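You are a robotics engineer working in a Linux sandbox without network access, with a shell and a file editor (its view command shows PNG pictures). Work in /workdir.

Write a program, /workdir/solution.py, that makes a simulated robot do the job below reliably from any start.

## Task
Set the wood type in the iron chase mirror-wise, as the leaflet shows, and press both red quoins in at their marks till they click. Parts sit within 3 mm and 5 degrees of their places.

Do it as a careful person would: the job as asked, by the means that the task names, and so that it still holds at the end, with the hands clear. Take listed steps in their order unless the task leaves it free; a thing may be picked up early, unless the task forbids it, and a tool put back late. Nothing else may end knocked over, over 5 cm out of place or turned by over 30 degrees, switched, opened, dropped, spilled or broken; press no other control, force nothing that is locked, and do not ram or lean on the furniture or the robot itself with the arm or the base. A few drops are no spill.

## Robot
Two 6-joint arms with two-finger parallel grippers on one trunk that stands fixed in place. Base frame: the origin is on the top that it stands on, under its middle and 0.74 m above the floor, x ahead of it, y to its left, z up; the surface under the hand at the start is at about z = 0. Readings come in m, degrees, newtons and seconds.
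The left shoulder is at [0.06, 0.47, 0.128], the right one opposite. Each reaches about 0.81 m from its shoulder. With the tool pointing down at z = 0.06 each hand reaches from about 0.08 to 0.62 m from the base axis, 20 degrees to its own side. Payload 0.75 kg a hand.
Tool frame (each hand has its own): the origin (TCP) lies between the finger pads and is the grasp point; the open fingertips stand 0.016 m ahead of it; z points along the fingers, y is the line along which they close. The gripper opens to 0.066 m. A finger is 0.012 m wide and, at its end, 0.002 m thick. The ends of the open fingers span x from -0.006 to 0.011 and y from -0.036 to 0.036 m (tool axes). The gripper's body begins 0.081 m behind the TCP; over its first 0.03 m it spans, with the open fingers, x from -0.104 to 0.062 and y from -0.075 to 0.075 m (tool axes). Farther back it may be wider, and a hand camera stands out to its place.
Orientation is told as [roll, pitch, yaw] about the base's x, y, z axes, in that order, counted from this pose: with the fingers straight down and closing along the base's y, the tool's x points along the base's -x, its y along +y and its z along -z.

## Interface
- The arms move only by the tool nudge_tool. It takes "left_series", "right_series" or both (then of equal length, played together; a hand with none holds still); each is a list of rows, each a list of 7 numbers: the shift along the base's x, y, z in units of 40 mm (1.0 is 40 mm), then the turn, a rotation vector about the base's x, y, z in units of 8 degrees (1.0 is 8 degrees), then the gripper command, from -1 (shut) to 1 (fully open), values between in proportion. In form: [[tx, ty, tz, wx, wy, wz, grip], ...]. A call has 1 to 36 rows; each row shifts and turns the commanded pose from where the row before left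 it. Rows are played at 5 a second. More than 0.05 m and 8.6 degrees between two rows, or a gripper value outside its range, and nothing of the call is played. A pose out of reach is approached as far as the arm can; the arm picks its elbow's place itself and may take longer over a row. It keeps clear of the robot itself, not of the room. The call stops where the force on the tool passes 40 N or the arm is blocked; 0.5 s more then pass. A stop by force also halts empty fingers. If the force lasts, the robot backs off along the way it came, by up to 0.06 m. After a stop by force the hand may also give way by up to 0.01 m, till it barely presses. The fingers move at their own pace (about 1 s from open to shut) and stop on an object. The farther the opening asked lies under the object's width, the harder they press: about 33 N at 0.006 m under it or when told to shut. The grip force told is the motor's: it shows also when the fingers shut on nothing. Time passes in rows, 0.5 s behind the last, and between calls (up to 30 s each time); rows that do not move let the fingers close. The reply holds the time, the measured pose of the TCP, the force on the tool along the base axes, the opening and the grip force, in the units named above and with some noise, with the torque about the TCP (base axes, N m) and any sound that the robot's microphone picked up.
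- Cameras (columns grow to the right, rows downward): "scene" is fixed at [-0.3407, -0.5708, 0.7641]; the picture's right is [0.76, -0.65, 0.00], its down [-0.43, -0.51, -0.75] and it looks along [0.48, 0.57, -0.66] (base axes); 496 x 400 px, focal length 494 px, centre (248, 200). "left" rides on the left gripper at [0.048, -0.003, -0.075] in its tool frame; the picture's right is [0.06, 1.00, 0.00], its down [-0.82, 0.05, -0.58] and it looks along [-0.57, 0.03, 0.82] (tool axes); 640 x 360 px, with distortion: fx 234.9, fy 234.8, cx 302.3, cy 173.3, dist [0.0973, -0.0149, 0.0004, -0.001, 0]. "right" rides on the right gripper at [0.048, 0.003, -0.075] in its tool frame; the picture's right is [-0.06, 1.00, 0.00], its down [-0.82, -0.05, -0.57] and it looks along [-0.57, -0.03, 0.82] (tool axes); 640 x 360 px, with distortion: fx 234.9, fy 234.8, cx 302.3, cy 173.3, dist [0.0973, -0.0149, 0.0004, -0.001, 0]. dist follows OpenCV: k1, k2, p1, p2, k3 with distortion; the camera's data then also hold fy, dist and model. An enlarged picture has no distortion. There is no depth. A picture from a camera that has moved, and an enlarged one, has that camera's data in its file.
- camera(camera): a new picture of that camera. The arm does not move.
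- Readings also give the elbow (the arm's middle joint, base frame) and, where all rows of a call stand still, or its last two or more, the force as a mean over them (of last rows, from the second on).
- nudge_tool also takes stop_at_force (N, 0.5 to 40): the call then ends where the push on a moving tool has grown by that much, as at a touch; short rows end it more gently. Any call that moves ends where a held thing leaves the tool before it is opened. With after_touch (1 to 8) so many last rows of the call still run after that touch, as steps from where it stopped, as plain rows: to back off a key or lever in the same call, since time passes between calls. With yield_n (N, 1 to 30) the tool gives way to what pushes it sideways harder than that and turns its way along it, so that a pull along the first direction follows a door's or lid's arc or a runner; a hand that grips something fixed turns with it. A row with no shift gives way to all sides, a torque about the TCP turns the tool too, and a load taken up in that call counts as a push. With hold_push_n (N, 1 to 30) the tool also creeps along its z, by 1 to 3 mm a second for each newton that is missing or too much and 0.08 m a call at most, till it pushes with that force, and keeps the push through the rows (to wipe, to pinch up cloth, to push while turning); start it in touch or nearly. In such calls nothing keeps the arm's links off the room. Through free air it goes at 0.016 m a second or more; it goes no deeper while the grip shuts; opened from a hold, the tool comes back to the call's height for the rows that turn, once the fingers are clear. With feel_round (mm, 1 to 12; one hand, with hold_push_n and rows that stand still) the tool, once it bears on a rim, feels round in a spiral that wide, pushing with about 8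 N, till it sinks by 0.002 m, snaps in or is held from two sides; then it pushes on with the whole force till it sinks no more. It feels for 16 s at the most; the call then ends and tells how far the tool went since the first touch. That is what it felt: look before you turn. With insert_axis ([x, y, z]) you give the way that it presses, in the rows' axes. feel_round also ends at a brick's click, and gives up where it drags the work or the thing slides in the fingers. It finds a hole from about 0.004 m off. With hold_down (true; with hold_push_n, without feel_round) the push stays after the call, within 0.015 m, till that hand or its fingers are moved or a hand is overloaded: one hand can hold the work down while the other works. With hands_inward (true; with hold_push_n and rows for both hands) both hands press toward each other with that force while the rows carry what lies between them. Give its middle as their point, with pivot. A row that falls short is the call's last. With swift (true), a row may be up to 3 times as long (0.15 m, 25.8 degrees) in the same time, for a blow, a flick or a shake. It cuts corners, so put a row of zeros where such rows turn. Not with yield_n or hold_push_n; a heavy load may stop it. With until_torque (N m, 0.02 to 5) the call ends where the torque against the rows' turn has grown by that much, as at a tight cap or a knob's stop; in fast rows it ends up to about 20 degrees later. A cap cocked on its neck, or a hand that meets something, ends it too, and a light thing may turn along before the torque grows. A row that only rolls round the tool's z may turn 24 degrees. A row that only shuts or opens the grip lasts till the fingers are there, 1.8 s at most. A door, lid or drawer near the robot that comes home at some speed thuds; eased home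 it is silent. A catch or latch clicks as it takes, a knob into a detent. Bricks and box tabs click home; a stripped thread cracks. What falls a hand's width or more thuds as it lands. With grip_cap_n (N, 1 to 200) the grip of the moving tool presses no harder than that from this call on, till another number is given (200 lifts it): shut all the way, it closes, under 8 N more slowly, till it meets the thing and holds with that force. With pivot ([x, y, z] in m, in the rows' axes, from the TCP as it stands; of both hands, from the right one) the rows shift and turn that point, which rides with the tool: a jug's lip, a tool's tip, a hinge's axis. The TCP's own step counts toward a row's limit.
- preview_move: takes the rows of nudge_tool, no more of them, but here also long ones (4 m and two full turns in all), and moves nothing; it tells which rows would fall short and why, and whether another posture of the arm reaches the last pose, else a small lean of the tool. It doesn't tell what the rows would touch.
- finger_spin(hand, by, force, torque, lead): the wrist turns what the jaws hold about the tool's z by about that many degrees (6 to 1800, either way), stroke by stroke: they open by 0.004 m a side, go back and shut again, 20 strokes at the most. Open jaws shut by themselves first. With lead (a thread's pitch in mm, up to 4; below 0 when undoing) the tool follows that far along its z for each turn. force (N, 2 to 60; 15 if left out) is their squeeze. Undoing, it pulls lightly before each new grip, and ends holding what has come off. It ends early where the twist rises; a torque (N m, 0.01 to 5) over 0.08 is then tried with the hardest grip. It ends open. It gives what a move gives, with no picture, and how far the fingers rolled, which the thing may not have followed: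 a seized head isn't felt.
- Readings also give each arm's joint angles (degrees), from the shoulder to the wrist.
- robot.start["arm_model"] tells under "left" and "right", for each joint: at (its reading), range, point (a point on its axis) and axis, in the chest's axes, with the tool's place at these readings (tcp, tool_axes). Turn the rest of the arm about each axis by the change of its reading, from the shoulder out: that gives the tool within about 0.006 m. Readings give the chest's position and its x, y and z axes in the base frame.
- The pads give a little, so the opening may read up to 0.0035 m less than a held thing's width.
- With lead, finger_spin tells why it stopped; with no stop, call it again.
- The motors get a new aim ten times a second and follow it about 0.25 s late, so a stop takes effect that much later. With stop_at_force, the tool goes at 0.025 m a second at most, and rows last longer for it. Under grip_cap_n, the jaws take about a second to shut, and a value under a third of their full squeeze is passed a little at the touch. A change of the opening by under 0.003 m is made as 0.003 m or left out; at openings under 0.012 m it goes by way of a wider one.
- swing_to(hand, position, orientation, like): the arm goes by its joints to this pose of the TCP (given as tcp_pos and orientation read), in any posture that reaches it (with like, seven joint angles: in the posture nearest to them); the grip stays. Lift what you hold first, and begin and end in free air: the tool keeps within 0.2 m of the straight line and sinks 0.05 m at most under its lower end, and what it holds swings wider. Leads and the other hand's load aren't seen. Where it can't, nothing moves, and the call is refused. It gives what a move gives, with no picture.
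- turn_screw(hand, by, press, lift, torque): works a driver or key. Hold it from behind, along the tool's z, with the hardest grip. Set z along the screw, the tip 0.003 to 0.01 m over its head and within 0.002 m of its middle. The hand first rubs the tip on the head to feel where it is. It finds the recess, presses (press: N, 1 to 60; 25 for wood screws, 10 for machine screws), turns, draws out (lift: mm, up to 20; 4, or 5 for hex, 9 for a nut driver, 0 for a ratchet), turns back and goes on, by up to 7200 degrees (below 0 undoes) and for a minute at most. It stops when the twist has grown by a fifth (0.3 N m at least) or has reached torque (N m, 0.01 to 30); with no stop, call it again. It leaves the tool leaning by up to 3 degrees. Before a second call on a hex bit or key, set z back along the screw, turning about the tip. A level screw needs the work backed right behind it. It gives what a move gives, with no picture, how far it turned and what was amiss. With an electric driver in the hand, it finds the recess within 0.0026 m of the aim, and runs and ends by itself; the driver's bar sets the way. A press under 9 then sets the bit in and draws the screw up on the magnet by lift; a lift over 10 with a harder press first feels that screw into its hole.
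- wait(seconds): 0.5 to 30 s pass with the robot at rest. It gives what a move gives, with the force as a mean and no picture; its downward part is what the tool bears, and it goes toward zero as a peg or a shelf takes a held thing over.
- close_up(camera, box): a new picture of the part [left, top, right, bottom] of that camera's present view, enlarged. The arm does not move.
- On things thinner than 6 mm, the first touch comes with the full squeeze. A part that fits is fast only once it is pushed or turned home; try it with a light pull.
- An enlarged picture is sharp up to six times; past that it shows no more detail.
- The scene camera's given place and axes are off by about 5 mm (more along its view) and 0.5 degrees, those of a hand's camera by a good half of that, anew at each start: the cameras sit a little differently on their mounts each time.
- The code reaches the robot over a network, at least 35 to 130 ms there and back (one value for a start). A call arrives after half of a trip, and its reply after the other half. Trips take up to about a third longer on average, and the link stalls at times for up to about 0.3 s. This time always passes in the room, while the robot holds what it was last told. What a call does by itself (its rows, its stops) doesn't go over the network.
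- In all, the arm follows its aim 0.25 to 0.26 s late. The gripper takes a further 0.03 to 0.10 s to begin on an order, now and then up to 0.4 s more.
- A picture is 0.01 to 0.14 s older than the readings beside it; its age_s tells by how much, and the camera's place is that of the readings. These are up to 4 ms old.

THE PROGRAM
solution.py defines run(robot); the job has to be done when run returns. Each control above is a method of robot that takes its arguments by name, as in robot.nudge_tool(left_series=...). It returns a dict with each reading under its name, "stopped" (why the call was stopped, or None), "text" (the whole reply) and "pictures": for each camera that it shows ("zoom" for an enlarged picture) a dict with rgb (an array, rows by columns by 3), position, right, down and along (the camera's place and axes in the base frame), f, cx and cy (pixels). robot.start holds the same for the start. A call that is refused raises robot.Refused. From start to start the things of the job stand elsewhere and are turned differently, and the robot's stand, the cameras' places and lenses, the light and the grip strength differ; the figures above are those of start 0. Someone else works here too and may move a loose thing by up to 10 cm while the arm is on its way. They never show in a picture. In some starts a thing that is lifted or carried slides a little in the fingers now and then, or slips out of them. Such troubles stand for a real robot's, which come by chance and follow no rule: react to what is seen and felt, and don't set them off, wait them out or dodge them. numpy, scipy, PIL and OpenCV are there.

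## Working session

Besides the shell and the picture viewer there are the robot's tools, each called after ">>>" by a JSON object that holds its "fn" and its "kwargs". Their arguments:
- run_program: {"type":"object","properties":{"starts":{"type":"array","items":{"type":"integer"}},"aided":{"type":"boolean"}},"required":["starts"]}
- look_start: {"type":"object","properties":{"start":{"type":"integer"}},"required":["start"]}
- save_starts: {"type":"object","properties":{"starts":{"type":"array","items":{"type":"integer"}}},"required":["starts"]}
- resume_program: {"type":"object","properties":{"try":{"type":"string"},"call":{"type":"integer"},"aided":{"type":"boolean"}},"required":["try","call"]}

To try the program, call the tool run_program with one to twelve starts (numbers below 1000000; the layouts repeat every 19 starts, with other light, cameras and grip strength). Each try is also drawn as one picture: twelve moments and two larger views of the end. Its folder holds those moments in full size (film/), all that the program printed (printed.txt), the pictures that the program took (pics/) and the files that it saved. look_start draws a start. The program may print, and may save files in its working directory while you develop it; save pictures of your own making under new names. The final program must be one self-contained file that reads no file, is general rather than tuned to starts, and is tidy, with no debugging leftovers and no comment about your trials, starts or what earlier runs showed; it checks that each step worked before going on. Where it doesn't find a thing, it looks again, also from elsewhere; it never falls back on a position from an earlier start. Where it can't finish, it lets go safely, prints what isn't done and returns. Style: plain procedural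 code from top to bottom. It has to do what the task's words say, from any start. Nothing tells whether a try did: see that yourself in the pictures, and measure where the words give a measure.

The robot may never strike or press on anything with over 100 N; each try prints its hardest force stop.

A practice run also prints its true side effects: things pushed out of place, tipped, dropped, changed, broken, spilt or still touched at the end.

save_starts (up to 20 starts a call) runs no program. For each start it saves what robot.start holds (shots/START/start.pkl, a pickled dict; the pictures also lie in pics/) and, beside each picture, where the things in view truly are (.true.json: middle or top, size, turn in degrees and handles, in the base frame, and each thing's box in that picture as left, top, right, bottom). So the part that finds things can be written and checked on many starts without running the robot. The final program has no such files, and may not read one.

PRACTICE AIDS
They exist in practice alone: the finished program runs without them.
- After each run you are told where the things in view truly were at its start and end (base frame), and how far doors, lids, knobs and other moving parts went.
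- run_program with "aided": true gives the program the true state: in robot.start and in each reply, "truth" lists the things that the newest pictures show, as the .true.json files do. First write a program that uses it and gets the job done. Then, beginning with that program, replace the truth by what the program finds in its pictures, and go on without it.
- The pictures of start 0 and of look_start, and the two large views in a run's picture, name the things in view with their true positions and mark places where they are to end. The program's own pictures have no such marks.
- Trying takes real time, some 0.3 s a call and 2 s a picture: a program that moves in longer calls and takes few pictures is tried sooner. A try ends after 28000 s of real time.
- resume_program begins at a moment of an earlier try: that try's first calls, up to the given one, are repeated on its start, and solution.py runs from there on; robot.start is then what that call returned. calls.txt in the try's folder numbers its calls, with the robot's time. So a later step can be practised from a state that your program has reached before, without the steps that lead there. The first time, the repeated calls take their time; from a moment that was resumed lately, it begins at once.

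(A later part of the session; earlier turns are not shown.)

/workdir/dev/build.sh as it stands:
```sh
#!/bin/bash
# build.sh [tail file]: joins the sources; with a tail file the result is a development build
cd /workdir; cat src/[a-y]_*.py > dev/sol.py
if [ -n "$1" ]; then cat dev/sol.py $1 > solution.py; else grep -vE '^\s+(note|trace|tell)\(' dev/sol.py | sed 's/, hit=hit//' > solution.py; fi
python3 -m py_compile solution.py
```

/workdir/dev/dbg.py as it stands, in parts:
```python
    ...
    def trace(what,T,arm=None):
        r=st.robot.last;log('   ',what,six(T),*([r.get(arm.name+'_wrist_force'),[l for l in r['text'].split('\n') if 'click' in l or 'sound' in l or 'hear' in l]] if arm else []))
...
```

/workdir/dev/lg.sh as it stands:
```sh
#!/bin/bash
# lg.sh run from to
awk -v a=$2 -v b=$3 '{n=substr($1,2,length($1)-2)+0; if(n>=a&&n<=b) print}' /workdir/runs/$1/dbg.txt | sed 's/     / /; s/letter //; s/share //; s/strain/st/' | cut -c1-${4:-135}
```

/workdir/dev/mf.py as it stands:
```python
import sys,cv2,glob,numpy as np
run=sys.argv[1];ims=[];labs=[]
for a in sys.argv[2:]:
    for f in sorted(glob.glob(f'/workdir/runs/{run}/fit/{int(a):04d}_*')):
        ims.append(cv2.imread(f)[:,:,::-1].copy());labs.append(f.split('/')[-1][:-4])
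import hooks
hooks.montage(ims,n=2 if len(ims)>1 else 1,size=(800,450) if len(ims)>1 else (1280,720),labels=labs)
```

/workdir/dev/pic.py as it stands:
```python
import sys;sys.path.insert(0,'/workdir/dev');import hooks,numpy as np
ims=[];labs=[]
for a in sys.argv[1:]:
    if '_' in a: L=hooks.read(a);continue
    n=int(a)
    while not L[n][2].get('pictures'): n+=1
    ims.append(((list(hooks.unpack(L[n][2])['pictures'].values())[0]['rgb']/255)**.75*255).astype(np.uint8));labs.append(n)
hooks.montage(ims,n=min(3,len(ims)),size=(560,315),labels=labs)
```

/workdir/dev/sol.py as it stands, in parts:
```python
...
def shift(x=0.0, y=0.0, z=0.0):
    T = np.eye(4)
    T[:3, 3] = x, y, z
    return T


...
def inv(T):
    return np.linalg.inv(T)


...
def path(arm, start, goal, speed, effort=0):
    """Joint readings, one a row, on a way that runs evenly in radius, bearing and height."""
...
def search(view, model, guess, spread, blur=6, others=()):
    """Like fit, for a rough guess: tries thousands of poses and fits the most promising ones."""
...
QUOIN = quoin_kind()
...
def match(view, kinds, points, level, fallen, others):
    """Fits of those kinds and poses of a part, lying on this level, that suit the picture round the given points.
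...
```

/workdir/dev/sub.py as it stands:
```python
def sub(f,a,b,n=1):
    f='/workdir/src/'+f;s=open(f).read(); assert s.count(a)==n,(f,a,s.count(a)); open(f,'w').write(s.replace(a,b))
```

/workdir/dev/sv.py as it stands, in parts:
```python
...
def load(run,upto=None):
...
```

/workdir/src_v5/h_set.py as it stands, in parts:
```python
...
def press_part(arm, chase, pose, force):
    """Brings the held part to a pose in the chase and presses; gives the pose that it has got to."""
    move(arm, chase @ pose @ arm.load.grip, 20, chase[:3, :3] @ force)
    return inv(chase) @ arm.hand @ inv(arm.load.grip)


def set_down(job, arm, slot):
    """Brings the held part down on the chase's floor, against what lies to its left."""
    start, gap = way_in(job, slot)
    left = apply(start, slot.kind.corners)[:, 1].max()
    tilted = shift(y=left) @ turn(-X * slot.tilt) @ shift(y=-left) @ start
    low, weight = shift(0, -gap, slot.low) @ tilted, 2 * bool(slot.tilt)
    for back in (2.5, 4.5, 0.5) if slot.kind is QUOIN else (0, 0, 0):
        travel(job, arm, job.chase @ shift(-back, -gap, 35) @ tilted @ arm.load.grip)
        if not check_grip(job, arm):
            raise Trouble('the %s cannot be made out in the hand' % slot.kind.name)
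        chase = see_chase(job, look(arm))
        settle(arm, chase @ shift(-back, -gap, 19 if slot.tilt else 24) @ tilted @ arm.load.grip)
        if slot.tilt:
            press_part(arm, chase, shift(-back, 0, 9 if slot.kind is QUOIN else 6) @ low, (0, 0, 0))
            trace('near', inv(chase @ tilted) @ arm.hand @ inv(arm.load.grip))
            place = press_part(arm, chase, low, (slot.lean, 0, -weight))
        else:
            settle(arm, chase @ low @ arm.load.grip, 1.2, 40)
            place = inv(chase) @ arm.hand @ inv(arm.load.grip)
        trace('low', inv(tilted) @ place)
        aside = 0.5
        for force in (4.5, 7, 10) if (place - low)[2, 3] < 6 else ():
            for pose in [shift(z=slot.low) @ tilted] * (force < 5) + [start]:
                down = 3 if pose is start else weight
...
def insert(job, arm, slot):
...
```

```bash
cd /workdir && cat > dev/r11.py <<'EOF'
import glob,re,numpy as np,sys
for f in sorted(glob.glob('/workdir/runs/%s*/dbg.txt'%sys.argv[1])):
    s='';q=False;last=None
    for l in open(f):
        m=re.match(r'\[(\d+)\] (\w[\w &]*?) -?\d',l)
        if m:
            if last: s+=' P%s'%last;last=None
            q=m[2]=='quoin' and 'via' not in l
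            if q: s+=' || '+re.search('left|right',l)[0][0]
        m=re.match(r'\[(\d+)\]\s+(low|down|press \d+) (.*)',l)
        if q and m:
            v=m[3].split()
            if m[2]=='low': s+=' L(%s,%s,%s)'%tuple(v[:3])
            elif m[2]=='down': s+=' D%s'%v[2]
            else: last=m[2][6:]
    print(f.split('/')[3][9:],s,'P%s'%last)
EOF
python3 dev/r11.py "02[89]"; dev/lg.sh 029_start1034 768 880 120 | grep -v "identify\|second"
```

```text
106  || r L(-2.2,-3.5,1.9) D1.4 P11 || r L(-1.7,-3.4,1.9) D1.8 P7 PNone
34  || r L(-0.4,-5.0,2.1) D1.3 P7 || r L(-0.4,-5.4,1.6) D1.3 P11 PNone
41  || l L(-0.1,-0.9,0.5) D1.4 P11 || r L(0.6,-5.1,2.4) D1.7 P7 PNone
44  || r L(-1.8,-4.2,1.5) D0.8 P7 || r L(-1.9,-4.1,1.0) D0.7 P7 PNone
1003  || r L(0.0,-6.2,1.7) D1.5 P11 || r L(0.1,-3.5,0.9) D0.7 P11 PNone
1008  || l L(0.3,-2.6,1.4) D0.7 P11 || r L(-0.2,-6.4,2.4) D2.4 P11 PNone
1012  || l L(0.1,-2.2,1.3) D0.4 P11 || l L(-0.1,-2.4,1.4) D0.7 P7 PNone
1016  || r L(1.9,-4.8,1.3) D1.5 P15 || r L(2.3,-5.1,6.0) D4.4 P23 PNone
1021  || l L(-0.7,-3.2,1.6) D1.1 P11 || r L(-1.8,-4.6,1.5) D1.5 P11 PNone
1025  || l L(-0.5,-3.0,2.0) D1.2 P11 || r L(-1.3,-6.7,1.6) D1.4 P19 PNone
1030  || l L(-1.1,-1.3,0.4) D1.2 P11 || r L(-1.5,-3.7,1.8) D1.4 P19 PNone
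1034  || l L(0.3,-3.1,1.7) D1.1 P11 || r L(0.6,-4.7,8.8) L(-2.0,-4.8,8.8) L(0.8,-6.4,2.5) D2.2 P15 PNone
1039  || l L(-1.4,-3.7,1.2) D0.7 P11 || r L(-1.6,-4.7,1.5) D1.4 P19 PNone
1043  PNone
[768] chase  0.74 n 398 st 2.6 | 1.0 -0.6 -0.0 -0.1 0.7 -0.3
[768] place thick reglet 0.75 n 574 st 18.7 | -45.1 0.4 0.5 1.3 -1.2 -90.0
[770] chase  0.63 n 348 st 1.4 | 2.2 0.9 -0.5 0.3 -0.1 0.3
[774] push thick reglet -1.1 -0.5 0.9 -0.0 -0.1 0.0
[775] back -6.2 -0.2 2.2 0.1 -0.2 0.1
[779] chase  0.74 n 410 st 2.4 | 0.6 -0.3 -0.0 -0.1 0.7 -0.2
[779] place thick reglet 0.83 n 574 st 20.0 | -38.8 0.3 0.6 1.4 -1.2 -90.0
[779] quoin 407.8 115.4 8.4 126.7 2.8 -124.9 left cost 15.1 grip 0.0 0.0 11.0 95.2 -0.0 -152.8 via 115.9 135.3 0.0 -0.0 
[790] grip quoin 0.65 n 172 st 0.2 | moved -0.1 -0.0 -0.5 -0.0 0.1 -0.1 | grip -1.0 -0.0 11.3 95.0 -0.1 -152.8 w 42.9
[793] grip quoin 0.82 n 172 st 0.6 | moved -0.1 -0.0 0.2 0.1 1.1 -0.0 | grip -0.9 -0.1 11.2 93.5 0.0 -153.6 w 42.9
[799] quoin 115.9 135.4 0.0 -0.0 -0.0 -111.1 left cost 0.0 grip 0.0 0.0 14.0 0.0 0.0 0.0  t 1597
[809] grip quoin 0.71 n 273 st 0.4 | moved 0.6 -0.1 0.3 -0.1 0.6 0.0 | grip -0.1 0.1 13.2 0.1 -0.8 -0.0 w 42.9
[811] grip quoin 0.74 n 271 st 0.2 | moved 0.2 0.0 0.3 -0.1 -0.1 0.1 | grip -0.2 0.0 12.9 0.2 -0.7 -0.2 w 42.9
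[812] chase  0.62 n 224 st 0.4 | -0.5 -0.9 1.2 0.0 -0.0 -0.1
[815] near -3.0 -4.7 10.4 0.1 0.2 0.1
[816] low 0.3 -3.1 1.7 0.2 0.3 0.2
[817] left 0.0 1.0 2.6 -6.5 0.2 0.1
[818] down -0.0 1.3 1.1 -0.3 0.1 0.3
[819] press 7 -53.2 45.5 2.0 -0.2 0.2 0.1 [-0.2, 1.9, 9.4] []
[820] press 11 -53.5 45.4 1.0 -0.4 0.3 0.1 [4.9, -9.7, 17.6] ['heard: snap']
[824] quoin 409.9 -98.4 0.5 1.1 0.6 -8.9 right cost 0.0 grip 0.0 0.0 14.0 0.0 0.0 0.0  t 1632
[838] grip quoin 0.67 n 281 st 1.2 | moved 1.2 0.0 0.4 0.1 0.9 -0.1 | grip -0.6 -0.0 15.3 -0.1 -0.9 0.1 w 42.9
[840] grip quoin 0.83 n 281 st 0.1 | moved 0.1 0.0 0.0 -0.1 -0.4 -0.1 | grip -0.7 -0.1 15.3 -0.0 -0.5 0.2 w 42.9
[841] chase  0.68 n 190 st 1.0 | -1.4 -0.4 -0.2 0.4 0.2 -0.1
[844] near -2.9 -4.7 11.3 0.1 0.2 -0.1
[845] low 0.6 -4.7 8.8 0.1 -0.3 0.2
[849] grip quoin 0.73 n 226 st 3.1 | moved -1.0 0.2 0.6 1.1 8.7 1.0 | grip 0.4 -0.2 14.8 -1.1 -9.3 -0.8 w 42.9
[850] chase  0.68 n 238 st 1.1 | -1.3 -0.5 -0.1 0.5 0.2 -0.0
[854] near -5.1 -5.3 10.6 0.0 0.2 0.2
[855] low -2.0 -4.8 8.8 0.2 -0.1 0.3
[859] grip quoin 0.78 n 223 st 16.4 | moved -0.7 0.0 0.6 0.5 5.8 0.4 | grip 1.2 -0.3 14.4 -1.6 -15.0 -1.2 w 42.9
[860] chase  0.56 n 108 st 1.0 | -1.0 -0.2 -0.3 0.5 0.1 -0.1
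[863] near -0.3 -5.9 11.7 -0.1 0.0 0.1
[864] low 0.8 -6.4 2.5 -0.4 0.1 -0.1
[865] left 0.7 -1.1 4.4 -7.0 0.1 0.1
[866] down 0.8 -0.7 2.2 0.2 -0.0 0.1
[867] press 7 -52.6 -46.9 0.9 0.5 -0.0 0.1 [2.2, 12.5, 12.0] []
[868] press 11 -52.8 -46.8 0.7 0.4 -0.1 0.4 [1.6, 6.5, 12.5] []
[869] press 15 -53.0 -46.0 -0.3 0.7 -0.3 0.5 [4.2, 16.4, 18.7] ['heard: snap']
[876] chase  0.65 n 264 st 1.8 | 0.4 -0.9 0.7 -0.3 0.6 -0.1
[876] place & 0.50 n 368 st 20.4 | 39.3 67.6 1.4 1.2 0.2 -89.9
[879] chase  0.61 n 380 st 1.1 | -1.0 0.3 1.3 -0.0 -0.4 0.1
[880] place & 0.85 n 375 st 1.6 | 40.3 69.0 0.5 0.0 -0.1 -90.1
[880] place wide spacer 0.71 n 94 st 1.7 | 39.3 37.4 0.3 0.3 -0.2 -89.8
[880] place S 0.60 n 291 st 2.3 | 39.0 10.7 0.4 -0.1 -0.1 -89.4
[880] place T 0.63 n 203 st 1.5 | 38.0 -15.1 -0.3 -0.2 -0.2 -89.8
[880] place O 0.59 n 281 st 4.5 | 39.4 -42.6 0.3 0.6 -0.2 -90.1
[880] place P 0.63 n 266 st 12.5 | 39.2 -72.5 1.1 -0.0 -0.7 -89.9
```

```bash
cd /workdir && python3 - <<'EOF'
import sys;sys.path.insert(0,'dev')
from sub import sub
sub('h_set.py','''    for back in (2.5, 4.5, 0.5) if slot.kind is QUOIN else (0, 0, 0):''','''    for back in (3, 4.5, 1.5) if slot.kind is QUOIN else (0, 0, 0):''')
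sub('h_set.py','''            press_part(arm, chase, shift(-back, 0, 9 if slot.kind is QUOIN else 6) @ low, (0, 0, 0))
            trace('near', inv(chase @ tilted) @ arm.hand @ inv(arm.load.grip))
''','''            for x, z in ((-back, 11), (0, 10)) if slot.kind is QUOIN else ((0, 6),):
                press_part(arm, chase, shift(x, 0, z) @ low, (0, 0, 0))
                trace('near', inv(chase @ tilted) @ arm.hand @ inv(arm.load.grip))
''')
sub('h_set.py','''    """Brings the held part down on the chase's floor, against what lies to its left."""''','''    """Brings the held part down on the chase's floor, against what lies to its left.

    A quoin stays back till its foot is past the reglet's top, and comes forward before it meets the wall's.
    """''')
EOF
dev/build.sh dev/t4.py; python3 -c "print([(s,s%19) for s in (2001,2002,2003,2004,2005,2006,2007,2008,2009,2010,2011,2012)])"
```

```text
[(2001, 6), (2002, 7), (2003, 8), (2004, 9), (2005, 10), (2006, 11), (2007, 12), (2008, 13), (2009, 14), (2010, 15), (2011, 16), (2012, 17)]
```

>>> {"fn": "run_program", "kwargs": {"starts": [1043,2001,2002,2003,2004,2005,2006,2007,2008,2009,2010,2011]}}

```text
start 1043: the program ran to its end; ended at 1440 s after 752 calls; force stops 0; side effects: none; picture: runs/030_start1043/film.png
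truly, at the start (base frame, m): letter p block middle [0.362, -0.17, 0.012], turned 151.0 degrees; letter o block middle [0.29, 0.303, 0.012], turned -13.0 degrees; letter t block middle [0.069, 0.125, 0.012], turned 49.0 degrees; letter s block middle [0.414, 0.401, 0.012], turned 37.0 degrees; wide spacer middle [0.311, 0.219, 0.008], turned 139.0 degrees; ampersand block middle [0.429, -0.205, 0.012], turned 170.0 degrees; thin reglet middle [0.172, 0.23, 0.008], turned 7.0 degrees; letter p block middle [0.193, 0.448, 0.012], turned -27.0 degrees; letter r block middle [0.274, -0.209, 0.012], turned 33.0 degrees; letter i block middle [0.122, 0.017, 0.012], turned -172.0 degrees; letter n block middle [0.292, -0.135, 0.012], turned -123.0 degrees; letter t block middle [0.186, 0.348, 0.012], turned -167.0 degrees; letter s block middle [0.08, -0.05, 0.012], turned -120.0 degrees; narrow spacer middle [0.043, 0.243, 0.008], turned -97.0 degrees; thick reglet middle [0.435, -0.033, 0.008], turned -93.0 degrees; wedge quoin middle [0.388, 0.072, 0.011], turned -105.0 degrees
truly, at the end (base frame, m): letter p block middle [0.275, -0.022, 0.024], turned -90.0 degrees; letter o block middle [0.275, 0.008, 0.024], turned -90.0 degrees; letter t block middle [0.275, 0.036, 0.024], turned -90.0 degrees; letter s block middle [0.224, 0.107, 0.024], turned -90.0 degrees; wide spacer middle [0.275, 0.087, 0.02], turned 90.0 degrees; ampersand block middle [0.275, 0.118, 0.024], turned -90.0 degrees; thin reglet middle [0.25, 0.05, 0.02], turned -90.0 degrees; letter p block middle [0.224, -0.022, 0.024], turned -90.0 degrees; letter r block middle [0.224, 0.007, 0.024], turned -90.0 degrees; letter i block middle [0.224, 0.029, 0.024], turned 90.0 degrees; letter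 n block middle [0.224, 0.052, 0.024], turned -90.0 degrees; letter t block middle [0.224, 0.081, 0.024], turned -90.0 degrees; letter s block middle [0.275, 0.061, 0.024], turned -90.0 degrees; narrow spacer middle [0.224, 0.128, 0.02], turned -90.0 degrees; thick reglet middle [0.19, 0.05, 0.02], turned -90.0 degrees; wedge quoin middle [0.388, 0.072, 0.011], turned -105.0 degrees
[361] Trouble: the letter T is not where it was
[580] Trouble: the thick reglet is not where it was set down
[746] Trouble: the thick reglet is nowhere to be seen
[746] Trouble: the thick reglet is nowhere to be seen
[746] Trouble: the thick reglet is nowhere to be seen
[746] Trouble: the thick reglet is nowhere to be seen
[746] Trouble: the thick reglet is nowhere to be seen
[746] Trouble: the thick reglet is nowhere to be seen
[746] Trouble: the thick reglet is nowhere to be seen
[746] Trouble: the thick reglet is nowhere to be seen
[746] Trouble: the thick reglet is nowhere to be seen
[746] Trouble: the thick reglet is nowhere to be seen
[746] Trouble: the thick reglet is nowhere to be seen
[752] Not done: the thick reglet is not in its place; the quoin is not in its place; the quoin is not in its place; 0 of the 2 quoins clicked home. The last trouble: the thick reglet is nowhere to be seen.

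start 2001: the program ran to its end; ended at 1309 s after 699 calls; force stops 0; side effects: none; picture: runs/030_start2001/film.png
truly, at the start (base frame, m): letter p block middle [0.458, -0.266, 0.012], turned -179.0 degrees; letter o block middle [0.176, 0.303, 0.012], turned -3.0 degrees; letter t block middle [0.252, -0.237, 0.012], turned -179.0 degrees; letter s block middle [0.446, 0.303, 0.012], turned 95.0 degrees; wide spacer middle [0.413, 0.37, 0.008], turned -107.0 degrees; ampersand block middle [0.069, -0.199, 0.012], turned -66.0 degrees; thin reglet middle [0.428, 0.182, 0.008], turned 63.0 degrees; letter p block middle [0.109, -0.092, 0.012], turned 138.0 degrees; letter r block middle [0.451, -0.346, 0.012], turned -142.0 degrees; letter i block middle [0.365, 0.298, 0.012], turned 78.0 degrees; letter n block middle [0.165, -0.266, 0.012], turned 104.0 degrees; letter t block middle [0.096, 0.257, 0.012], turned 26.0 degrees; letter s block middle [0.163, -0.175, 0.012], turned 61.0 degrees; narrow spacer middle [0.319, 0.369, 0.008], turned -131.0 degrees; thick reglet middle [0.338, -0.294, 0.008], turned -76.0 degrees; wedge quoin middle [0.433, -0.048, 0.008], turned -132.0 degrees
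truly, at the end (base frame, m): letter p block middle [0.325, -0.122, 0.024], turned -90.0 degrees; letter o block middle [0.325, -0.092, 0.024], turned -90.0 degrees; letter t block middle [0.325, -0.064, 0.024], turned -90.0 degrees; letter s block middle [0.274, 0.007, 0.024], turned -90.0 degrees; wide spacer middle [0.325, -0.012, 0.02], turned -90.0 degrees; ampersand block middle [0.325, 0.018, 0.024], turned -90.0 degrees; thin reglet middle [0.3, -0.05, 0.02], turned 90.0 degrees; letter p block middle [0.274, -0.122, 0.024], turned -90.0 degrees; letter r block middle [0.274, -0.093, 0.024], turned -90.0 degrees; letter i block middle [0.274, -0.071, 0.024], turned -90.0 degrees; letter n block middle [0.274, -0.048, 0.024], turned -90.0 degrees; letter t block middle [0.274, -0.019, 0.024], turned -90.0 degrees; letter s block middle [0.325, -0.038, 0.024], turned -90.0 degrees; narrow spacer middle [0.274, 0.028, 0.02], turned 90.0 degrees; thick reglet middle [0.247, -0.05, 0.02], turned -90.0 degrees; wedge quoin middle [0.232, -0.095, 0.023], turned -90.0 degrees
[562] Trouble: the quoin is not where it was
[646] Trouble: the quoin lies otherwise than thought
[699] The forme is set, and both quoins have clicked home.

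start 2002: the program ran to its end; ended at 1458 s after 801 calls; force stops 0; side effects: none; picture: runs/030_start2002/film.png
truly, at the start (base frame, m): letter p block middle [0.06, -0.328, 0.012], turned -147.0 degrees; letter o block middle [0.331, 0.422, 0.012], turned 82.0 degrees; letter t block middle [0.085, -0.223, 0.012], turned 150.0 degrees; letter s block middle [0.336, 0.201, 0.012], turned -8.0 degrees; wide spacer middle [0.464, -0.028, 0.008], turned -72.0 degrees; ampersand block middle [0.122, -0.143, 0.012], turned 111.0 degrees; thin reglet middle [0.396, 0.339, 0.008], turned -92.0 degrees; letter p block middle [0.148, 0.372, 0.012], turned 16.0 degrees; letter r block middle [0.48, -0.2, 0.012], turned 143.0 degrees; letter i block middle [0.158, 0.014, 0.012], turned 3.0 degrees; letter n block middle [0.362, -0.237, 0.012], turned -4.0 degrees; letter t block middle [0.445, 0.236, 0.012], turned 148.0 degrees; letter s block middle [0.258, -0.256, 0.012], turned 171.0 degrees; narrow spacer middle [0.241, 0.247, 0.008], turned -70.0 degrees; thick reglet middle [0.36, -0.318, 0.008], turned -3.0 degrees; wedge quoin middle [0.494, 0.096, 0.008], turned 75.0 degrees
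truly, at the end (base frame, m): letter p block middle [0.325, -0.072, 0.024], turned -90.0 degrees; letter o block middle [0.325, -0.043, 0.024], turned 90.0 degrees; letter t block middle [0.274, 0.031, 0.024], turned -90.0 degrees; letter s block middle [0.325, 0.011, 0.024], turned -90.0 degrees; wide spacer middle [0.325, 0.037, 0.02], turned -90.0 degrees; ampersand block middle [0.325, 0.068, 0.024], turned -90.0 degrees; thin reglet middle [0.3, 0.0, 0.02], turned -90.0 degrees; letter p block middle [0.274, -0.072, 0.024], turned -90.0 degrees; letter r block middle [0.274, -0.043, 0.024], turned -90.0 degrees; letter i block middle [0.274, -0.021, 0.024], turned -90.0 degrees; letter n block middle [0.274, 0.002, 0.024], turned -90.0 degrees; letter t block middle [0.325, -0.015, 0.024], turned -90.0 degrees; letter s block middle [0.274, 0.057, 0.024], turned -90.0 degrees; narrow spacer middle [0.274, 0.078, 0.02], turned -90.0 degrees; thick reglet middle [0.247, 0.0, 0.02], turned 90.0 degrees; wedge quoin middle [0.232, -0.045, 0.023], turned 90.0 degrees
[354] Trouble: the letter S is no longer below the hand
[358] Trouble: the letter S is not where it was
[425] Trouble: the letter N lies otherwise than thought
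[514] Trouble: a place is out of the reach of the left arm
[801] The forme is set, and both quoins have clicked home.

start 2003: the program ran to its end; ended at 1239 s after 687 calls; force stops 0; side effects: none; picture: runs/030_start2003/film.png
truly, at the start (base frame, m): letter p block middle [0.268, -0.215, 0.012], turned 152.0 degrees; letter o block middle [0.328, 0.3, 0.012], turned 130.0 degrees; letter t block middle [0.384, -0.184, 0.012], turned -60.0 degrees; letter s block middle [0.158, 0.315, 0.012], turned -119.0 degrees; wide spacer middle [0.032, 0.276, 0.008], turned -137.0 degrees; ampersand block middle [0.111, -0.129, 0.012], turned 51.0 degrees; thin reglet middle [0.185, 0.215, 0.008], turned -17.0 degrees; letter p block middle [0.458, 0.117, 0.012], turned -16.0 degrees; letter r block middle [0.106, -0.223, 0.012], turned -137.0 degrees; letter i block middle [0.317, 0.202, 0.012], turned -82.0 degrees; letter n block middle [0.46, -0.22, 0.012], turned -104.0 degrees; letter t block middle [0.22, 0.382, 0.012], turned -86.0 degrees; letter s block middle [0.388, -0.276, 0.012], turned 159.0 degrees; narrow spacer middle [0.392, 0.19, 0.008], turned -87.0 degrees; thick reglet middle [0.473, -0.013, 0.008], turned 95.0 degrees; wedge quoin middle [0.393, 0.116, 0.008], turned -86.0 degrees
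truly, at the end (base frame, m): letter p block middle [0.325, -0.072, 0.024], turned -90.0 degrees; letter o block middle [0.325, -0.042, 0.024], turned -90.0 degrees; letter t block middle [0.325, -0.014, 0.024], turned -90.0 degrees; letter s block middle [0.274, 0.057, 0.024], turned -90.0 degrees; wide spacer middle [0.325, 0.038, 0.02], turned 90.0 degrees; ampersand block middle [0.325, 0.068, 0.024], turned -90.0 degrees; thin reglet middle [0.3, 0.0, 0.02], turned -90.0 degrees; letter p block middle [0.274, -0.072, 0.024], turned -90.0 degrees; letter r block middle [0.274, -0.043, 0.024], turned -90.0 degrees; letter i block middle [0.274, -0.022, 0.024], turned -90.0 degrees; letter n block middle [0.274, 0.002, 0.024], turned -90.0 degrees; letter t block middle [0.274, 0.031, 0.024], turned -90.0 degrees; letter s block middle [0.325, 0.012, 0.024], turned -90.0 degrees; narrow spacer middle [0.274, 0.078, 0.02], turned -90.0 degrees; thick reglet middle [0.247, 0.0, 0.02], turned -90.0 degrees; wedge quoin middle [0.232, 0.045, 0.023], turned 90.0 degrees
[542] Trouble: something is in the way of the right hand
[687] The forme is set, and both quoins have clicked home.

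start 2004: the program ran to its end; ended at 1406 s after 794 calls; force stops 0; side effects: none; picture: runs/030_start2004/film.png
truly, at the start (base frame, m): letter p block middle [0.47, -0.204, 0.012], turned 119.0 degrees; letter o block middle [0.132, -0.094, 0.012], turned 89.0 degrees; letter t block middle [0.197, -0.422, 0.012], turned 80.0 degrees; letter s block middle [0.341, 0.128, 0.012], turned -98.0 degrees; wide spacer middle [0.228, 0.226, 0.008], turned -39.0 degrees; ampersand block middle [0.128, -0.219, 0.012], turned 158.0 degrees; thin reglet middle [0.324, 0.172, 0.008], turned -175.0 degrees; letter p block middle [0.201, 0.094, 0.012], turned 128.0 degrees; letter r block middle [0.333, -0.306, 0.012], turned 85.0 degrees; letter i block middle [0.103, 0.335, 0.012], turned -25.0 degrees; letter n block middle [0.217, -0.311, 0.012], turned 9.0 degrees; letter t block middle [0.488, 0.134, 0.012], turned -24.0 degrees; narrow spacer middle [0.279, 0.341, 0.008], turned -28.0 degrees; thick reglet middle [0.439, -0.417, 0.008], turned -18.0 degrees; wedge quoin middle [0.482, -0.113, 0.008], turned 102.0 degrees; wedge quoin middle [0.409, -0.309, 0.008], turned 102.0 degrees
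truly, at the end (base frame, m): letter p block middle [0.325, -0.172, 0.024], turned -90.0 degrees; letter o block middle [0.325, -0.142, 0.024], turned 90.0 degrees; letter t block middle [0.274, -0.069, 0.024], turned -90.0 degrees; letter s block middle [0.325, -0.088, 0.024], turned -90.0 degrees; wide spacer middle [0.325, -0.062, 0.02], turned -90.0 degrees; ampersand block middle [0.325, -0.032, 0.024], turned -90.0 degrees; thin reglet middle [0.3, -0.1, 0.02], turned -90.0 degrees; letter p block middle [0.274, -0.172, 0.024], turned -90.0 degrees; letter r block middle [0.274, -0.143, 0.024], turned -90.0 degrees; letter i block middle [0.274, -0.121, 0.024], turned 90.0 degrees; letter n block middle [0.274, -0.098, 0.024], turned -90.0 degrees; letter t block middle [0.325, -0.114, 0.024], turned -90.0 degrees; letter s block middle [0.274, -0.043, 0.024], turned -90.0 degrees; narrow spacer middle [0.274, -0.022, 0.02], turned -90.0 degrees; thick reglet middle [0.247, -0.1, 0.02], turned 90.0 degrees; wedge quoin middle [0.232, -0.055, 0.023], turned 90.0 degrees
[426] Trouble: the letter N lies otherwise than thought
[432] Trouble: the letter N is no longer below the hand
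[437] Trouble: the letter N is not where it was
[794] The forme is set, and both quoins have clicked home.

start 2005: the program ran to its end; ended at 1348 s after 727 calls; force stops 0; side effects: none; picture: runs/030_start2005/film.png
truly, at the start (base frame, m): letter p block middle [0.324, -0.28, 0.012], turned -153.0 degrees; letter o block middle [0.165, -0.068, 0.012], turned -50.0 degrees; letter t block middle [0.435, -0.332, 0.012], turned -107.0 degrees; letter s block middle [0.265, 0.248, 0.012], turned -113.0 degrees; wide spacer middle [0.125, 0.212, 0.008], turned -64.0 degrees; ampersand block middle [0.145, -0.135, 0.012], turned 16.0 degrees; thin reglet middle [0.364, 0.327, 0.008], turned 81.0 degrees; letter p block middle [0.149, 0.332, 0.012], turned 145.0 degrees; letter r block middle [0.023, -0.147, 0.012], turned 0.0 degrees; letter i block middle [0.157, 0.001, 0.012], turned -32.0 degrees; letter t block middle [0.42, 0.285, 0.012], turned -155.0 degrees; letter s block middle [0.056, -0.325, 0.012], turned -44.0 degrees; narrow spacer middle [0.259, 0.387, 0.008], turned -9.0 degrees; thick reglet middle [0.396, -0.165, 0.008], turned -162.0 degrees; wedge quoin middle [0.382, 0.159, 0.008], turned -99.0 degrees; wedge quoin middle [0.444, -0.058, 0.008], turned -125.0 degrees
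truly, at the end (base frame, m): letter p block middle [0.325, -0.072, 0.024], turned -90.0 degrees; letter o block middle [0.325, -0.042, 0.024], turned -90.0 degrees; letter t block middle [0.274, 0.031, 0.024], turned -90.0 degrees; letter s block middle [0.325, 0.011, 0.024], turned -90.0 degrees; wide spacer middle [0.325, 0.037, 0.02], turned -90.0 degrees; ampersand block middle [0.325, 0.068, 0.024], turned -90.0 degrees; thin reglet middle [0.3, 0.0, 0.02], turned 90.0 degrees; letter p block middle [0.274, -0.072, 0.024], turned -90.0 degrees; letter r block middle [0.274, -0.043, 0.024], turned -90.0 degrees; letter i block middle [0.274, -0.021, 0.024], turned -90.0 degrees; letter n block middle [0.274, 0.002, 0.024], turned -90.0 degrees; letter t block middle [0.325, -0.014, 0.024], turned -90.0 degrees; letter s block middle [0.274, 0.057, 0.024], turned -90.0 degrees; narrow spacer middle [0.274, 0.078, 0.02], turned -90.0 degrees; thick reglet middle [0.247, 0.0, 0.02], turned -90.0 degrees; wedge quoin middle [0.232, 0.045, 0.023], turned 90.0 degrees
[727] The forme is set, and both quoins have clicked home.

start 2006: the program ran to its end; ended at 1395 s after 804 calls; force stops 0; side effects: none; picture: runs/030_start2006/film.png
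truly, at the start (base frame, m): letter p block middle [0.079, -0.274, 0.012], turned -81.0 degrees; letter o block middle [0.361, 0.14, 0.012], turned 6.0 degrees; letter t block middle [0.313, -0.296, 0.012], turned -27.0 degrees; letter s block middle [0.434, 0.073, 0.012], turned 49.0 degrees; wide spacer middle [0.079, -0.031, 0.008], turned -152.0 degrees; ampersand block middle [0.374, -0.386, 0.012], turned 105.0 degrees; thin reglet middle [0.156, 0.276, 0.008], turned -42.0 degrees; letter p block middle [0.23, 0.073, 0.012], turned -52.0 degrees; letter r block middle [0.151, -0.192, 0.012], turned 7.0 degrees; letter i block middle [0.081, -0.112, 0.012], turned 155.0 degrees; letter n block middle [0.441, -0.366, 0.012], turned -7.0 degrees; letter t block middle [0.255, 0.156, 0.012], turned 115.0 degrees; letter s block middle [0.384, -0.281, 0.012], turned -153.0 degrees; narrow spacer middle [0.082, 0.053, 0.008], turned -31.0 degrees; thick reglet middle [0.555, -0.39, 0.008], turned -71.0 degrees; wedge quoin middle [0.44, -0.119, 0.008], turned 131.0 degrees
truly, at the end (base frame, m): letter p block middle [0.274, -0.172, 0.024], turned -90.0 degrees; letter o block middle [0.325, -0.142, 0.024], turned -90.0 degrees; letter t block middle [0.325, -0.114, 0.024], turned -90.0 degrees; letter s block middle [0.325, -0.089, 0.024], turned -90.0 degrees; wide spacer middle [0.325, -0.063, 0.02], turned 90.0 degrees; ampersand block middle [0.325, -0.032, 0.024], turned -90.0 degrees; thin reglet middle [0.3, -0.1, 0.02], turned -90.0 degrees; letter p block middle [0.325, -0.172, 0.024], turned -90.0 degrees; letter r block middle [0.274, -0.143, 0.024], turned -90.0 degrees; letter i block middle [0.274, -0.121, 0.024], turned -90.0 degrees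; letter n block middle [0.274, -0.098, 0.024], turned -90.0 degrees; letter t block middle [0.274, -0.069, 0.024], turned -90.0 degrees; letter s block middle [0.274, -0.043, 0.024], turned -90.0 degrees; narrow spacer middle [0.274, -0.022, 0.02], turned 90.0 degrees; thick reglet middle [0.247, -0.1, 0.02], turned 90.0 degrees; wedge quoin middle [0.232, -0.055, 0.023], turned -90.0 degrees
[418] Trouble: the letter S is not where it was
[804] The forme is set, and both quoins have clicked home.

start 2007: the program ran to its end; ended at 1383 s after 758 calls; force stops 0; side effects: none; picture: runs/030_start2007/film.png
truly, at the start (base frame, m): letter p block middle [0.273, -0.315, 0.012], turned -15.0 degrees; letter o block middle [0.434, 0.302, 0.012], turned 131.0 degrees; letter t block middle [0.411, -0.386, 0.012], turned -51.0 degrees; letter s block middle [0.263, 0.196, 0.012], turned 146.0 degrees; wide spacer middle [0.208, 0.252, 0.008], turned 11.0 degrees; ampersand block middle [0.1, -0.104, 0.012], turned -147.0 degrees; thin reglet middle [0.4, 0.213, 0.008], turned 29.0 degrees; letter p block middle [0.192, 0.102, 0.012], turned -142.0 degrees; letter r block middle [0.351, -0.311, 0.012], turned 116.0 degrees; letter i block middle [0.253, 0.107, 0.012], turned -172.0 degrees; letter n block middle [0.194, -0.296, 0.012], turned 120.0 degrees; letter t block middle [0.344, 0.093, 0.012], turned -92.0 degrees; letter s block middle [0.119, -0.348, 0.012], turned -28.0 degrees; narrow spacer middle [0.128, 0.052, 0.008], turned 10.0 degrees; thick reglet middle [0.48, -0.33, 0.008], turned 179.0 degrees; wedge quoin middle [0.405, 0.058, 0.008], turned 64.0 degrees
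truly, at the end (base frame, m): letter p block middle [0.325, -0.172, 0.024], turned -90.0 degrees; letter o block middle [0.325, -0.142, 0.024], turned 90.0 degrees; letter t block middle [0.274, -0.069, 0.024], turned -90.0 degrees; letter s block middle [0.325, -0.088, 0.024], turned -90.0 degrees; wide spacer middle [0.325, -0.062, 0.02], turned 90.0 degrees; ampersand block middle [0.325, -0.032, 0.024], turned -90.0 degrees; thin reglet middle [0.3, -0.1, 0.02], turned 90.0 degrees; letter p block middle [0.274, -0.172, 0.024], turned -90.0 degrees; letter r block middle [0.274, -0.143, 0.024], turned -90.0 degrees; letter i block middle [0.274, -0.121, 0.024], turned -90.0 degrees; letter n block middle [0.274, -0.098, 0.024], turned -90.0 degrees; letter t block middle [0.325, -0.114, 0.024], turned -90.0 degrees; letter s block middle [0.274, -0.043, 0.024], turned -90.0 degrees; narrow spacer middle [0.274, -0.022, 0.02], turned -90.0 degrees; thick reglet middle [0.247, -0.1, 0.02], turned -90.0 degrees; wedge quoin middle [0.232, -0.055, 0.023], turned 90.0 degrees
[238] Trouble: the letter O is not where it was
[428] Trouble: the letter N lies otherwise than thought
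[758] The forme is set, and both quoins have clicked home.

start 2008: the program ran to its end; ended at 1232 s after 652 calls; force stops 0; side effects: none; picture: runs/030_start2008/film.png
truly, at the start (base frame, m): letter p block middle [0.272, -0.323, 0.012], turned 4.0 degrees; letter o block middle [0.289, 0.399, 0.012], turned -164.0 degrees; letter t block middle [0.189, -0.184, 0.012], turned 108.0 degrees; letter s block middle [0.316, 0.327, 0.012], turned -59.0 degrees; wide spacer middle [0.37, 0.481, 0.008], turned -93.0 degrees; ampersand block middle [0.138, 0.043, 0.012], turned 108.0 degrees; thin reglet middle [0.093, 0.261, 0.008], turned -16.0 degrees; letter p block middle [0.137, 0.148, 0.012], turned 33.0 degrees; letter r block middle [0.123, -0.069, 0.012], turned -177.0 degrees; letter i block middle [0.208, 0.189, 0.012], turned -174.0 degrees; letter n block middle [0.312, -0.162, 0.012], turned -78.0 degrees; letter t block middle [0.035, 0.165, 0.012], turned 146.0 degrees; letter s block middle [0.169, -0.243, 0.012], turned 12.0 degrees; narrow spacer middle [0.43, 0.076, 0.008], turned 46.0 degrees; thick reglet middle [0.405, -0.303, 0.008], turned -159.0 degrees; wedge quoin middle [0.39, 0.178, 0.008], turned 36.0 degrees
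truly, at the end (base frame, m): letter p block middle [0.325, -0.072, 0.024], turned -90.0 degrees; letter o block middle [0.325, -0.042, 0.024], turned -90.0 degrees; letter t block middle [0.325, -0.014, 0.024], turned -90.0 degrees; letter s block middle [0.274, 0.057, 0.024], turned -90.0 degrees; wide spacer middle [0.325, 0.037, 0.02], turned -90.0 degrees; ampersand block middle [0.325, 0.068, 0.024], turned -90.0 degrees; thin reglet middle [0.3, 0.0, 0.02], turned 90.0 degrees; letter p block middle [0.274, -0.072, 0.024], turned -90.0 degrees; letter r block middle [0.274, -0.043, 0.024], turned -90.0 degrees; letter i block middle [0.274, -0.022, 0.024], turned 90.0 degrees; letter n block middle [0.274, 0.002, 0.024], turned -90.0 degrees; letter t block middle [0.274, 0.031, 0.024], turned -90.0 degrees; letter s block middle [0.325, 0.011, 0.024], turned -90.0 degrees; narrow spacer middle [0.274, 0.078, 0.02], turned -90.0 degrees; thick reglet middle [0.247, 0.0, 0.02], turned -90.0 degrees; wedge quoin middle [0.232, 0.045, 0.023], turned 90.0 degrees
[381] Trouble: the letter N lies otherwise than thought
[652] The forme is set, and both quoins have clicked home.

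start 2009: the program ran to its end; ended at 1377 s after 756 calls; force stops 0; side effects: none; picture: runs/030_start2009/film.png
truly, at the start (base frame, m): letter p block middle [0.143, 0.045, 0.012], turned -65.0 degrees; letter o block middle [0.042, 0.316, 0.012], turned 98.0 degrees; letter t block middle [0.257, -0.184, 0.012], turned -66.0 degrees; letter s block middle [0.386, 0.161, 0.012], turned 174.0 degrees; wide spacer middle [0.4, 0.399, 0.008], turned -10.0 degrees; ampersand block middle [0.136, -0.127, 0.012], turned 66.0 degrees; thin reglet middle [0.183, 0.335, 0.008], turned -131.0 degrees; letter p block middle [0.538, 0.256, 0.012], turned 152.0 degrees; letter r block middle [0.213, -0.274, 0.012], turned -143.0 degrees; letter i block middle [0.447, 0.21, 0.012], turned 61.0 degrees; letter n block middle [0.469, 0.033, 0.012], turned -4.0 degrees; letter t block middle [0.067, 0.091, 0.012], turned 146.0 degrees; letter s block middle [0.477, -0.378, 0.012], turned 81.0 degrees; narrow spacer middle [0.214, 0.212, 0.008], turned 32.0 degrees; thick reglet middle [0.384, -0.202, 0.008], turned -140.0 degrees; wedge quoin middle [0.388, 0.038, 0.008], turned -64.0 degrees
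truly, at the end (base frame, m): letter p block middle [0.325, -0.072, 0.024], turned -90.0 degrees; letter o block middle [0.325, -0.042, 0.024], turned -90.0 degrees; letter t block middle [0.325, -0.014, 0.024], turned -90.0 degrees; letter s block middle [0.325, 0.011, 0.024], turned -90.0 degrees; wide spacer middle [0.325, 0.038, 0.02], turned 90.0 degrees; ampersand block middle [0.325, 0.068, 0.024], turned -90.0 degrees; thin reglet middle [0.3, 0.0, 0.02], turned -90.0 degrees; letter p block middle [0.274, -0.072, 0.024], turned -90.0 degrees; letter r block middle [0.274, -0.043, 0.024], turned -90.0 degrees; letter i block middle [0.274, -0.021, 0.024], turned -90.0 degrees; letter n block middle [0.274, 0.002, 0.024], turned -90.0 degrees; letter t block middle [0.274, 0.031, 0.024], turned -90.0 degrees; letter s block middle [0.274, 0.057, 0.024], turned -90.0 degrees; narrow spacer middle [0.274, 0.078, 0.02], turned -90.0 degrees; thick reglet middle [0.247, 0.0, 0.02], turned -90.0 degrees; wedge quoin middle [0.232, -0.045, 0.023], turned 90.0 degrees
[382] Trouble: the letter N lies otherwise than thought
[756] The forme is set, and both quoins have clicked home.

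start 2010: the program ran to its end; ended at 1373 s after 750 calls; force stops 0; side effects: none; picture: runs/030_start2010/film.png
truly, at the start (base frame, m): letter p block middle [0.071, -0.18, 0.012], turned 129.0 degrees; letter o block middle [0.352, 0.273, 0.012], turned 78.0 degrees; letter t block middle [0.381, -0.367, 0.012], turned 39.0 degrees; letter s block middle [0.057, 0.093, 0.012], turned -63.0 degrees; wide spacer middle [0.003, -0.107, 0.008], turned -127.0 degrees; ampersand block middle [0.293, -0.364, 0.012], turned 18.0 degrees; thin reglet middle [0.221, 0.157, 0.008], turned -1.0 degrees; letter p block middle [0.23, 0.279, 0.012], turned -24.0 degrees; letter r block middle [0.136, -0.355, 0.012], turned -78.0 degrees; letter i block middle [0.167, 0.091, 0.012], turned -21.0 degrees; letter n block middle [0.417, -0.506, 0.012], turned -56.0 degrees; letter t block middle [0.125, 0.249, 0.012], turned -114.0 degrees; letter s block middle [0.362, -0.304, 0.012], turned -78.0 degrees; narrow spacer middle [0.199, 0.21, 0.008], turned -57.0 degrees; thick reglet middle [0.37, -0.433, 0.008], turned 3.0 degrees; wedge quoin middle [0.404, -0.067, 0.008], turned -47.0 degrees
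truly, at the end (base frame, m): letter p block middle [0.275, -0.222, 0.024], turned -90.0 degrees; letter o block middle [0.275, -0.192, 0.024], turned -90.0 degrees; letter t block middle [0.275, -0.164, 0.024], turned -90.0 degrees; letter s block middle [0.224, -0.093, 0.024], turned -90.0 degrees; wide spacer middle [0.275, -0.113, 0.02], turned 90.0 degrees; ampersand block middle [0.275, -0.082, 0.024], turned -90.0 degrees; thin reglet middle [0.25, -0.15, 0.02], turned 90.0 degrees; letter p block middle [0.224, -0.222, 0.024], turned -90.0 degrees; letter r block middle [0.224, -0.193, 0.024], turned -90.0 degrees; letter i block middle [0.224, -0.171, 0.024], turned 90.0 degrees; letter n block middle [0.224, -0.148, 0.024], turned -90.0 degrees; letter t block middle [0.224, -0.119, 0.024], turned -90.0 degrees; letter s block middle [0.275, -0.139, 0.024], turned -90.0 degrees; narrow spacer middle [0.224, -0.072, 0.02], turned -90.0 degrees; thick reglet middle [0.197, -0.15, 0.02], turned 90.0 degrees; wedge quoin middle [0.182, -0.105, 0.023], turned 90.0 degrees
[644] Trouble: the right arm was stopped: out of reach
[750] The forme is set, and both quoins have clicked home.

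start 2011: the program ran to its end; ended at 1290 s after 700 calls; force stops 0; side effects: none; picture: runs/030_start2011/film.png
truly, at the start (base frame, m): letter p block middle [0.13, -0.197, 0.012], turned 88.0 degrees; letter o block middle [0.122, 0.1, 0.012], turned -49.0 degrees; letter t block middle [0.115, -0.305, 0.012], turned -69.0 degrees; letter s block middle [0.098, 0.327, 0.012], turned 110.0 degrees; wide spacer middle [0.447, 0.375, 0.008], turned 76.0 degrees; ampersand block middle [0.117, 0.196, 0.012], turned 128.0 degrees; thin reglet middle [0.292, 0.524, 0.008], turned 142.0 degrees; letter p block middle [0.455, 0.303, 0.012], turned 20.0 degrees; letter r block middle [0.409, -0.06, 0.012], turned -22.0 degrees; letter i block middle [0.318, -0.045, 0.012], turned -8.0 degrees; letter n block middle [0.117, -0.091, 0.012], turned 133.0 degrees; letter t block middle [0.334, 0.377, 0.012], turned 86.0 degrees; letter s block middle [0.216, -0.092, 0.012], turned -120.0 degrees; narrow spacer middle [0.298, 0.292, 0.008], turned -112.0 degrees; thick reglet middle [0.314, -0.167, 0.008], turned 70.0 degrees; wedge quoin middle [0.422, 0.229, 0.008], turned -176.0 degrees
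truly, at the end (base frame, m): letter p block middle [0.325, 0.028, 0.024], turned -90.0 degrees; letter o block middle [0.325, 0.057, 0.024], turned 90.0 degrees; letter t block middle [0.274, 0.131, 0.024], turned -90.0 degrees; letter s block middle [0.274, 0.157, 0.024], turned -90.0 degrees; wide spacer middle [0.325, 0.137, 0.02], turned -90.0 degrees; ampersand block middle [0.325, 0.168, 0.024], turned -90.0 degrees; thin reglet middle [0.3, 0.1, 0.02], turned -90.0 degrees; letter p block middle [0.274, 0.028, 0.024], turned -90.0 degrees; letter r block middle [0.274, 0.057, 0.024], turned -90.0 degrees; letter i block middle [0.274, 0.078, 0.024], turned -90.0 degrees; letter n block middle [0.274, 0.102, 0.024], turned -90.0 degrees; letter t block middle [0.325, 0.085, 0.024], turned -90.0 degrees; letter s block middle [0.325, 0.111, 0.024], turned -90.0 degrees; narrow spacer middle [0.274, 0.178, 0.02], turned -90.0 degrees; thick reglet middle [0.247, 0.1, 0.02], turned 90.0 degrees; wedge quoin middle [0.232, 0.145, 0.023], turned -90.0 degrees
[392] Trouble: the letter N lies otherwise than thought
[700] The forme is set, and both quoins have clicked home.
```

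```bash
cd /workdir && dev/lg.sh 030_start1043 552 600; echo; dev/lg.sh 030_start2003 520 560; python3 dev/pic.py 030_start1043 579 580 582 584 586 588 590 592 594; cp view/a.png view/b.png;  python3 dev/mf.py 030_start1043 579 580
```

```text
[552] back -3.1 1.4 1.3 0.2 -0.2 -0.0
[556] chase  0.93 n 214 st 0.1 | -0.2 0.2 0.1 0.1 0.1 -0.1
[556] place narrow spacer 0.95 n 122 st 0.4 | -10.9 78.2 0.1 0.0 -0.1 -89.8
[556] place S 0.77 n 334 st 3.4 | -11.0 56.5 0.7 0.2 -0.0 -90.2
[556] place T 0.65 n 325 st 6.8 | -11.0 30.6 0.9 0.5 -0.1 -90.4
[556] place N 0.72 n 400 st 5.3 | -11.1 1.6 0.6 0.1 -0.7 -90.7
[556] place I 0.75 n 206 st 6.1 | -10.8 -21.4 0.7 0.3 -0.1 -90.4
[556] place R 0.79 n 352 st 6.4 | -10.7 -43.4 0.8 0.2 -0.6 -89.6
[556] place P 0.80 n 315 st 6.5 | -10.7 -72.2 0.9 -0.1 -0.5 -90.0
[556] thick reglet 436.6 -34.1 0.7 -1.6 -1.0 86.3 right cost 0.9 grip 0.0 0.0 7.9 0.0 10.0 0.0  t 1316
[560] identify thick reglet 0.91 n 354 st 1.1 | 438.5 -33.3 0.8 0.6 -1.9 -93.8
[562] second thick reglet 0.88 n 271 st 1.5 | 439.2 -32.5 1.5 0.6 -1.9 -93.7
[566] grip thick reglet 0.85 n 215 st 2.1 | moved 1.3 0.0 -0.2 -0.2 0.4 -0.0 | grip -0.9 -0.0 8.2 0.2 9.5 0.0 w 11.6
[568] grip thick reglet 0.72 n 215 st 2.4 | moved -2.0 0.2 0.0 -0.0 -1.0 0.1 | grip 1.0 -0.2 7.8 0.2 10.5 -0.1 w 11.6
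[569] chase  0.81 n 117 st 0.2 | 0.5 0.7 0.7 0.0 -0.2 -0.0
[571] near 7.5 1.2 5.1 0.2 -0.2 -0.0
[572] low 7.5 0.6 0.1 0.2 -0.3 0.2
[573] left -2.9 1.8 4.9 0.1 -3.0 0.5
[574] down -3.5 0.9 0.7 0.1 -0.2 -0.0
[579] chase  0.53 n 277 st 3.8 | 0.9 -0.0 1.5 -0.7 0.7 0.1
[580] place thick reglet 0.52 n 250 st 5.9 | -46.4 -0.8 0.7 0.4 -0.0 -90.3
[580] place thick reglet 0.53 n 249 st 6.5 | -46.5 -1.4 0.9 0.5 0.2 -90.3
[580] !! Trouble: the thick reglet is not where it was set down

[523] push R 0.9 -0.5 0.9 0.1 -0.2 0.1
[524] back -4.3 -0.7 1.8 -0.1 -0.2 0.1
[528] push P 0.9 -0.8 -0.1 -0.1 -0.1 -0.1
[529] back -4.4 -0.5 0.1 -0.1 -0.2 -0.3
[533] chase  0.95 n 194 st 0.4 | 0.6 1.1 -0.1 -0.0 0.2 0.1
[533] place narrow spacer 0.94 n 120 st 0.1 | -10.5 78.3 0.0 0.1 -0.0 -90.0
[533] place S 0.76 n 334 st 3.1 | -10.7 56.6 0.6 0.2 0.0 -90.3
[533] place T 0.64 n 327 st 4.3 | -10.7 30.6 0.7 0.1 -0.4 -90.1
[533] place N 0.78 n 387 st 3.4 | -10.6 1.7 0.4 0.2 -0.6 -90.1
[533] place I 0.73 n 228 st 2.5 | -10.6 -21.4 0.5 0.2 -0.3 -89.9
[533] place R 0.76 n 349 st 4.6 | -10.7 -43.4 0.7 0.2 -0.4 -89.6
[533] place P 0.75 n 315 st 7.0 | -10.7 -72.4 0.8 -0.3 -0.6 -90.2
[533] thick reglet 474.4 -21.6 0.1 -0.3 -0.2 94.0 right cost 7.7 grip 0.0 0.0 8.0 0.0 -15.1 0.0 via 85.9 -113.1 0.0 0.0 0.0 53.0 t 1258
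[536] identify thick reglet 0.93 n 282 st 0.0 | 476.3 -20.3 0.2 -0.0 0.0 94.2
[538] second thick reglet 0.85 n 268 st 0.3 | 476.5 -20.1 0.5 -0.1 0.1 94.2
[542] !! Trouble: something is in the way of the right hand
[543] thick reglet 476.3 -20.3 0.1 -0.0 0.0 94.2 right cost 8.2 grip 0.0 0.0 8.0 0.0 -15.1 0.0 via 427.2 -307.3 0.0 0.0 0.0 113.8 t 127
[546] identify thick reglet 0.92 n 284 st 0.1 | 476.2 -20.2 -0.3 -0.2 0.2 94.3
[548] second thick reglet 0.84 n 271 st 0.5 | 476.4 -19.9 0.3 -0.2 0.2 94.2
[555] grip thick reglet 0.77 n 207 st 3.2 | moved 1.0 0.1 -0.0 -0.1 2.4 -0.1 | grip -0.7 -0.1 7.8 0.1 -17.4 0.1 w 11.5
[558] grip thick reglet 0.79 n 207 st 0.4 | moved 0.4 -0.0 -0.1 -0.0 0.3 0.0 | grip -1.1 -0.1 7.8 0.1 -17.7 0.1 w 11.5
```

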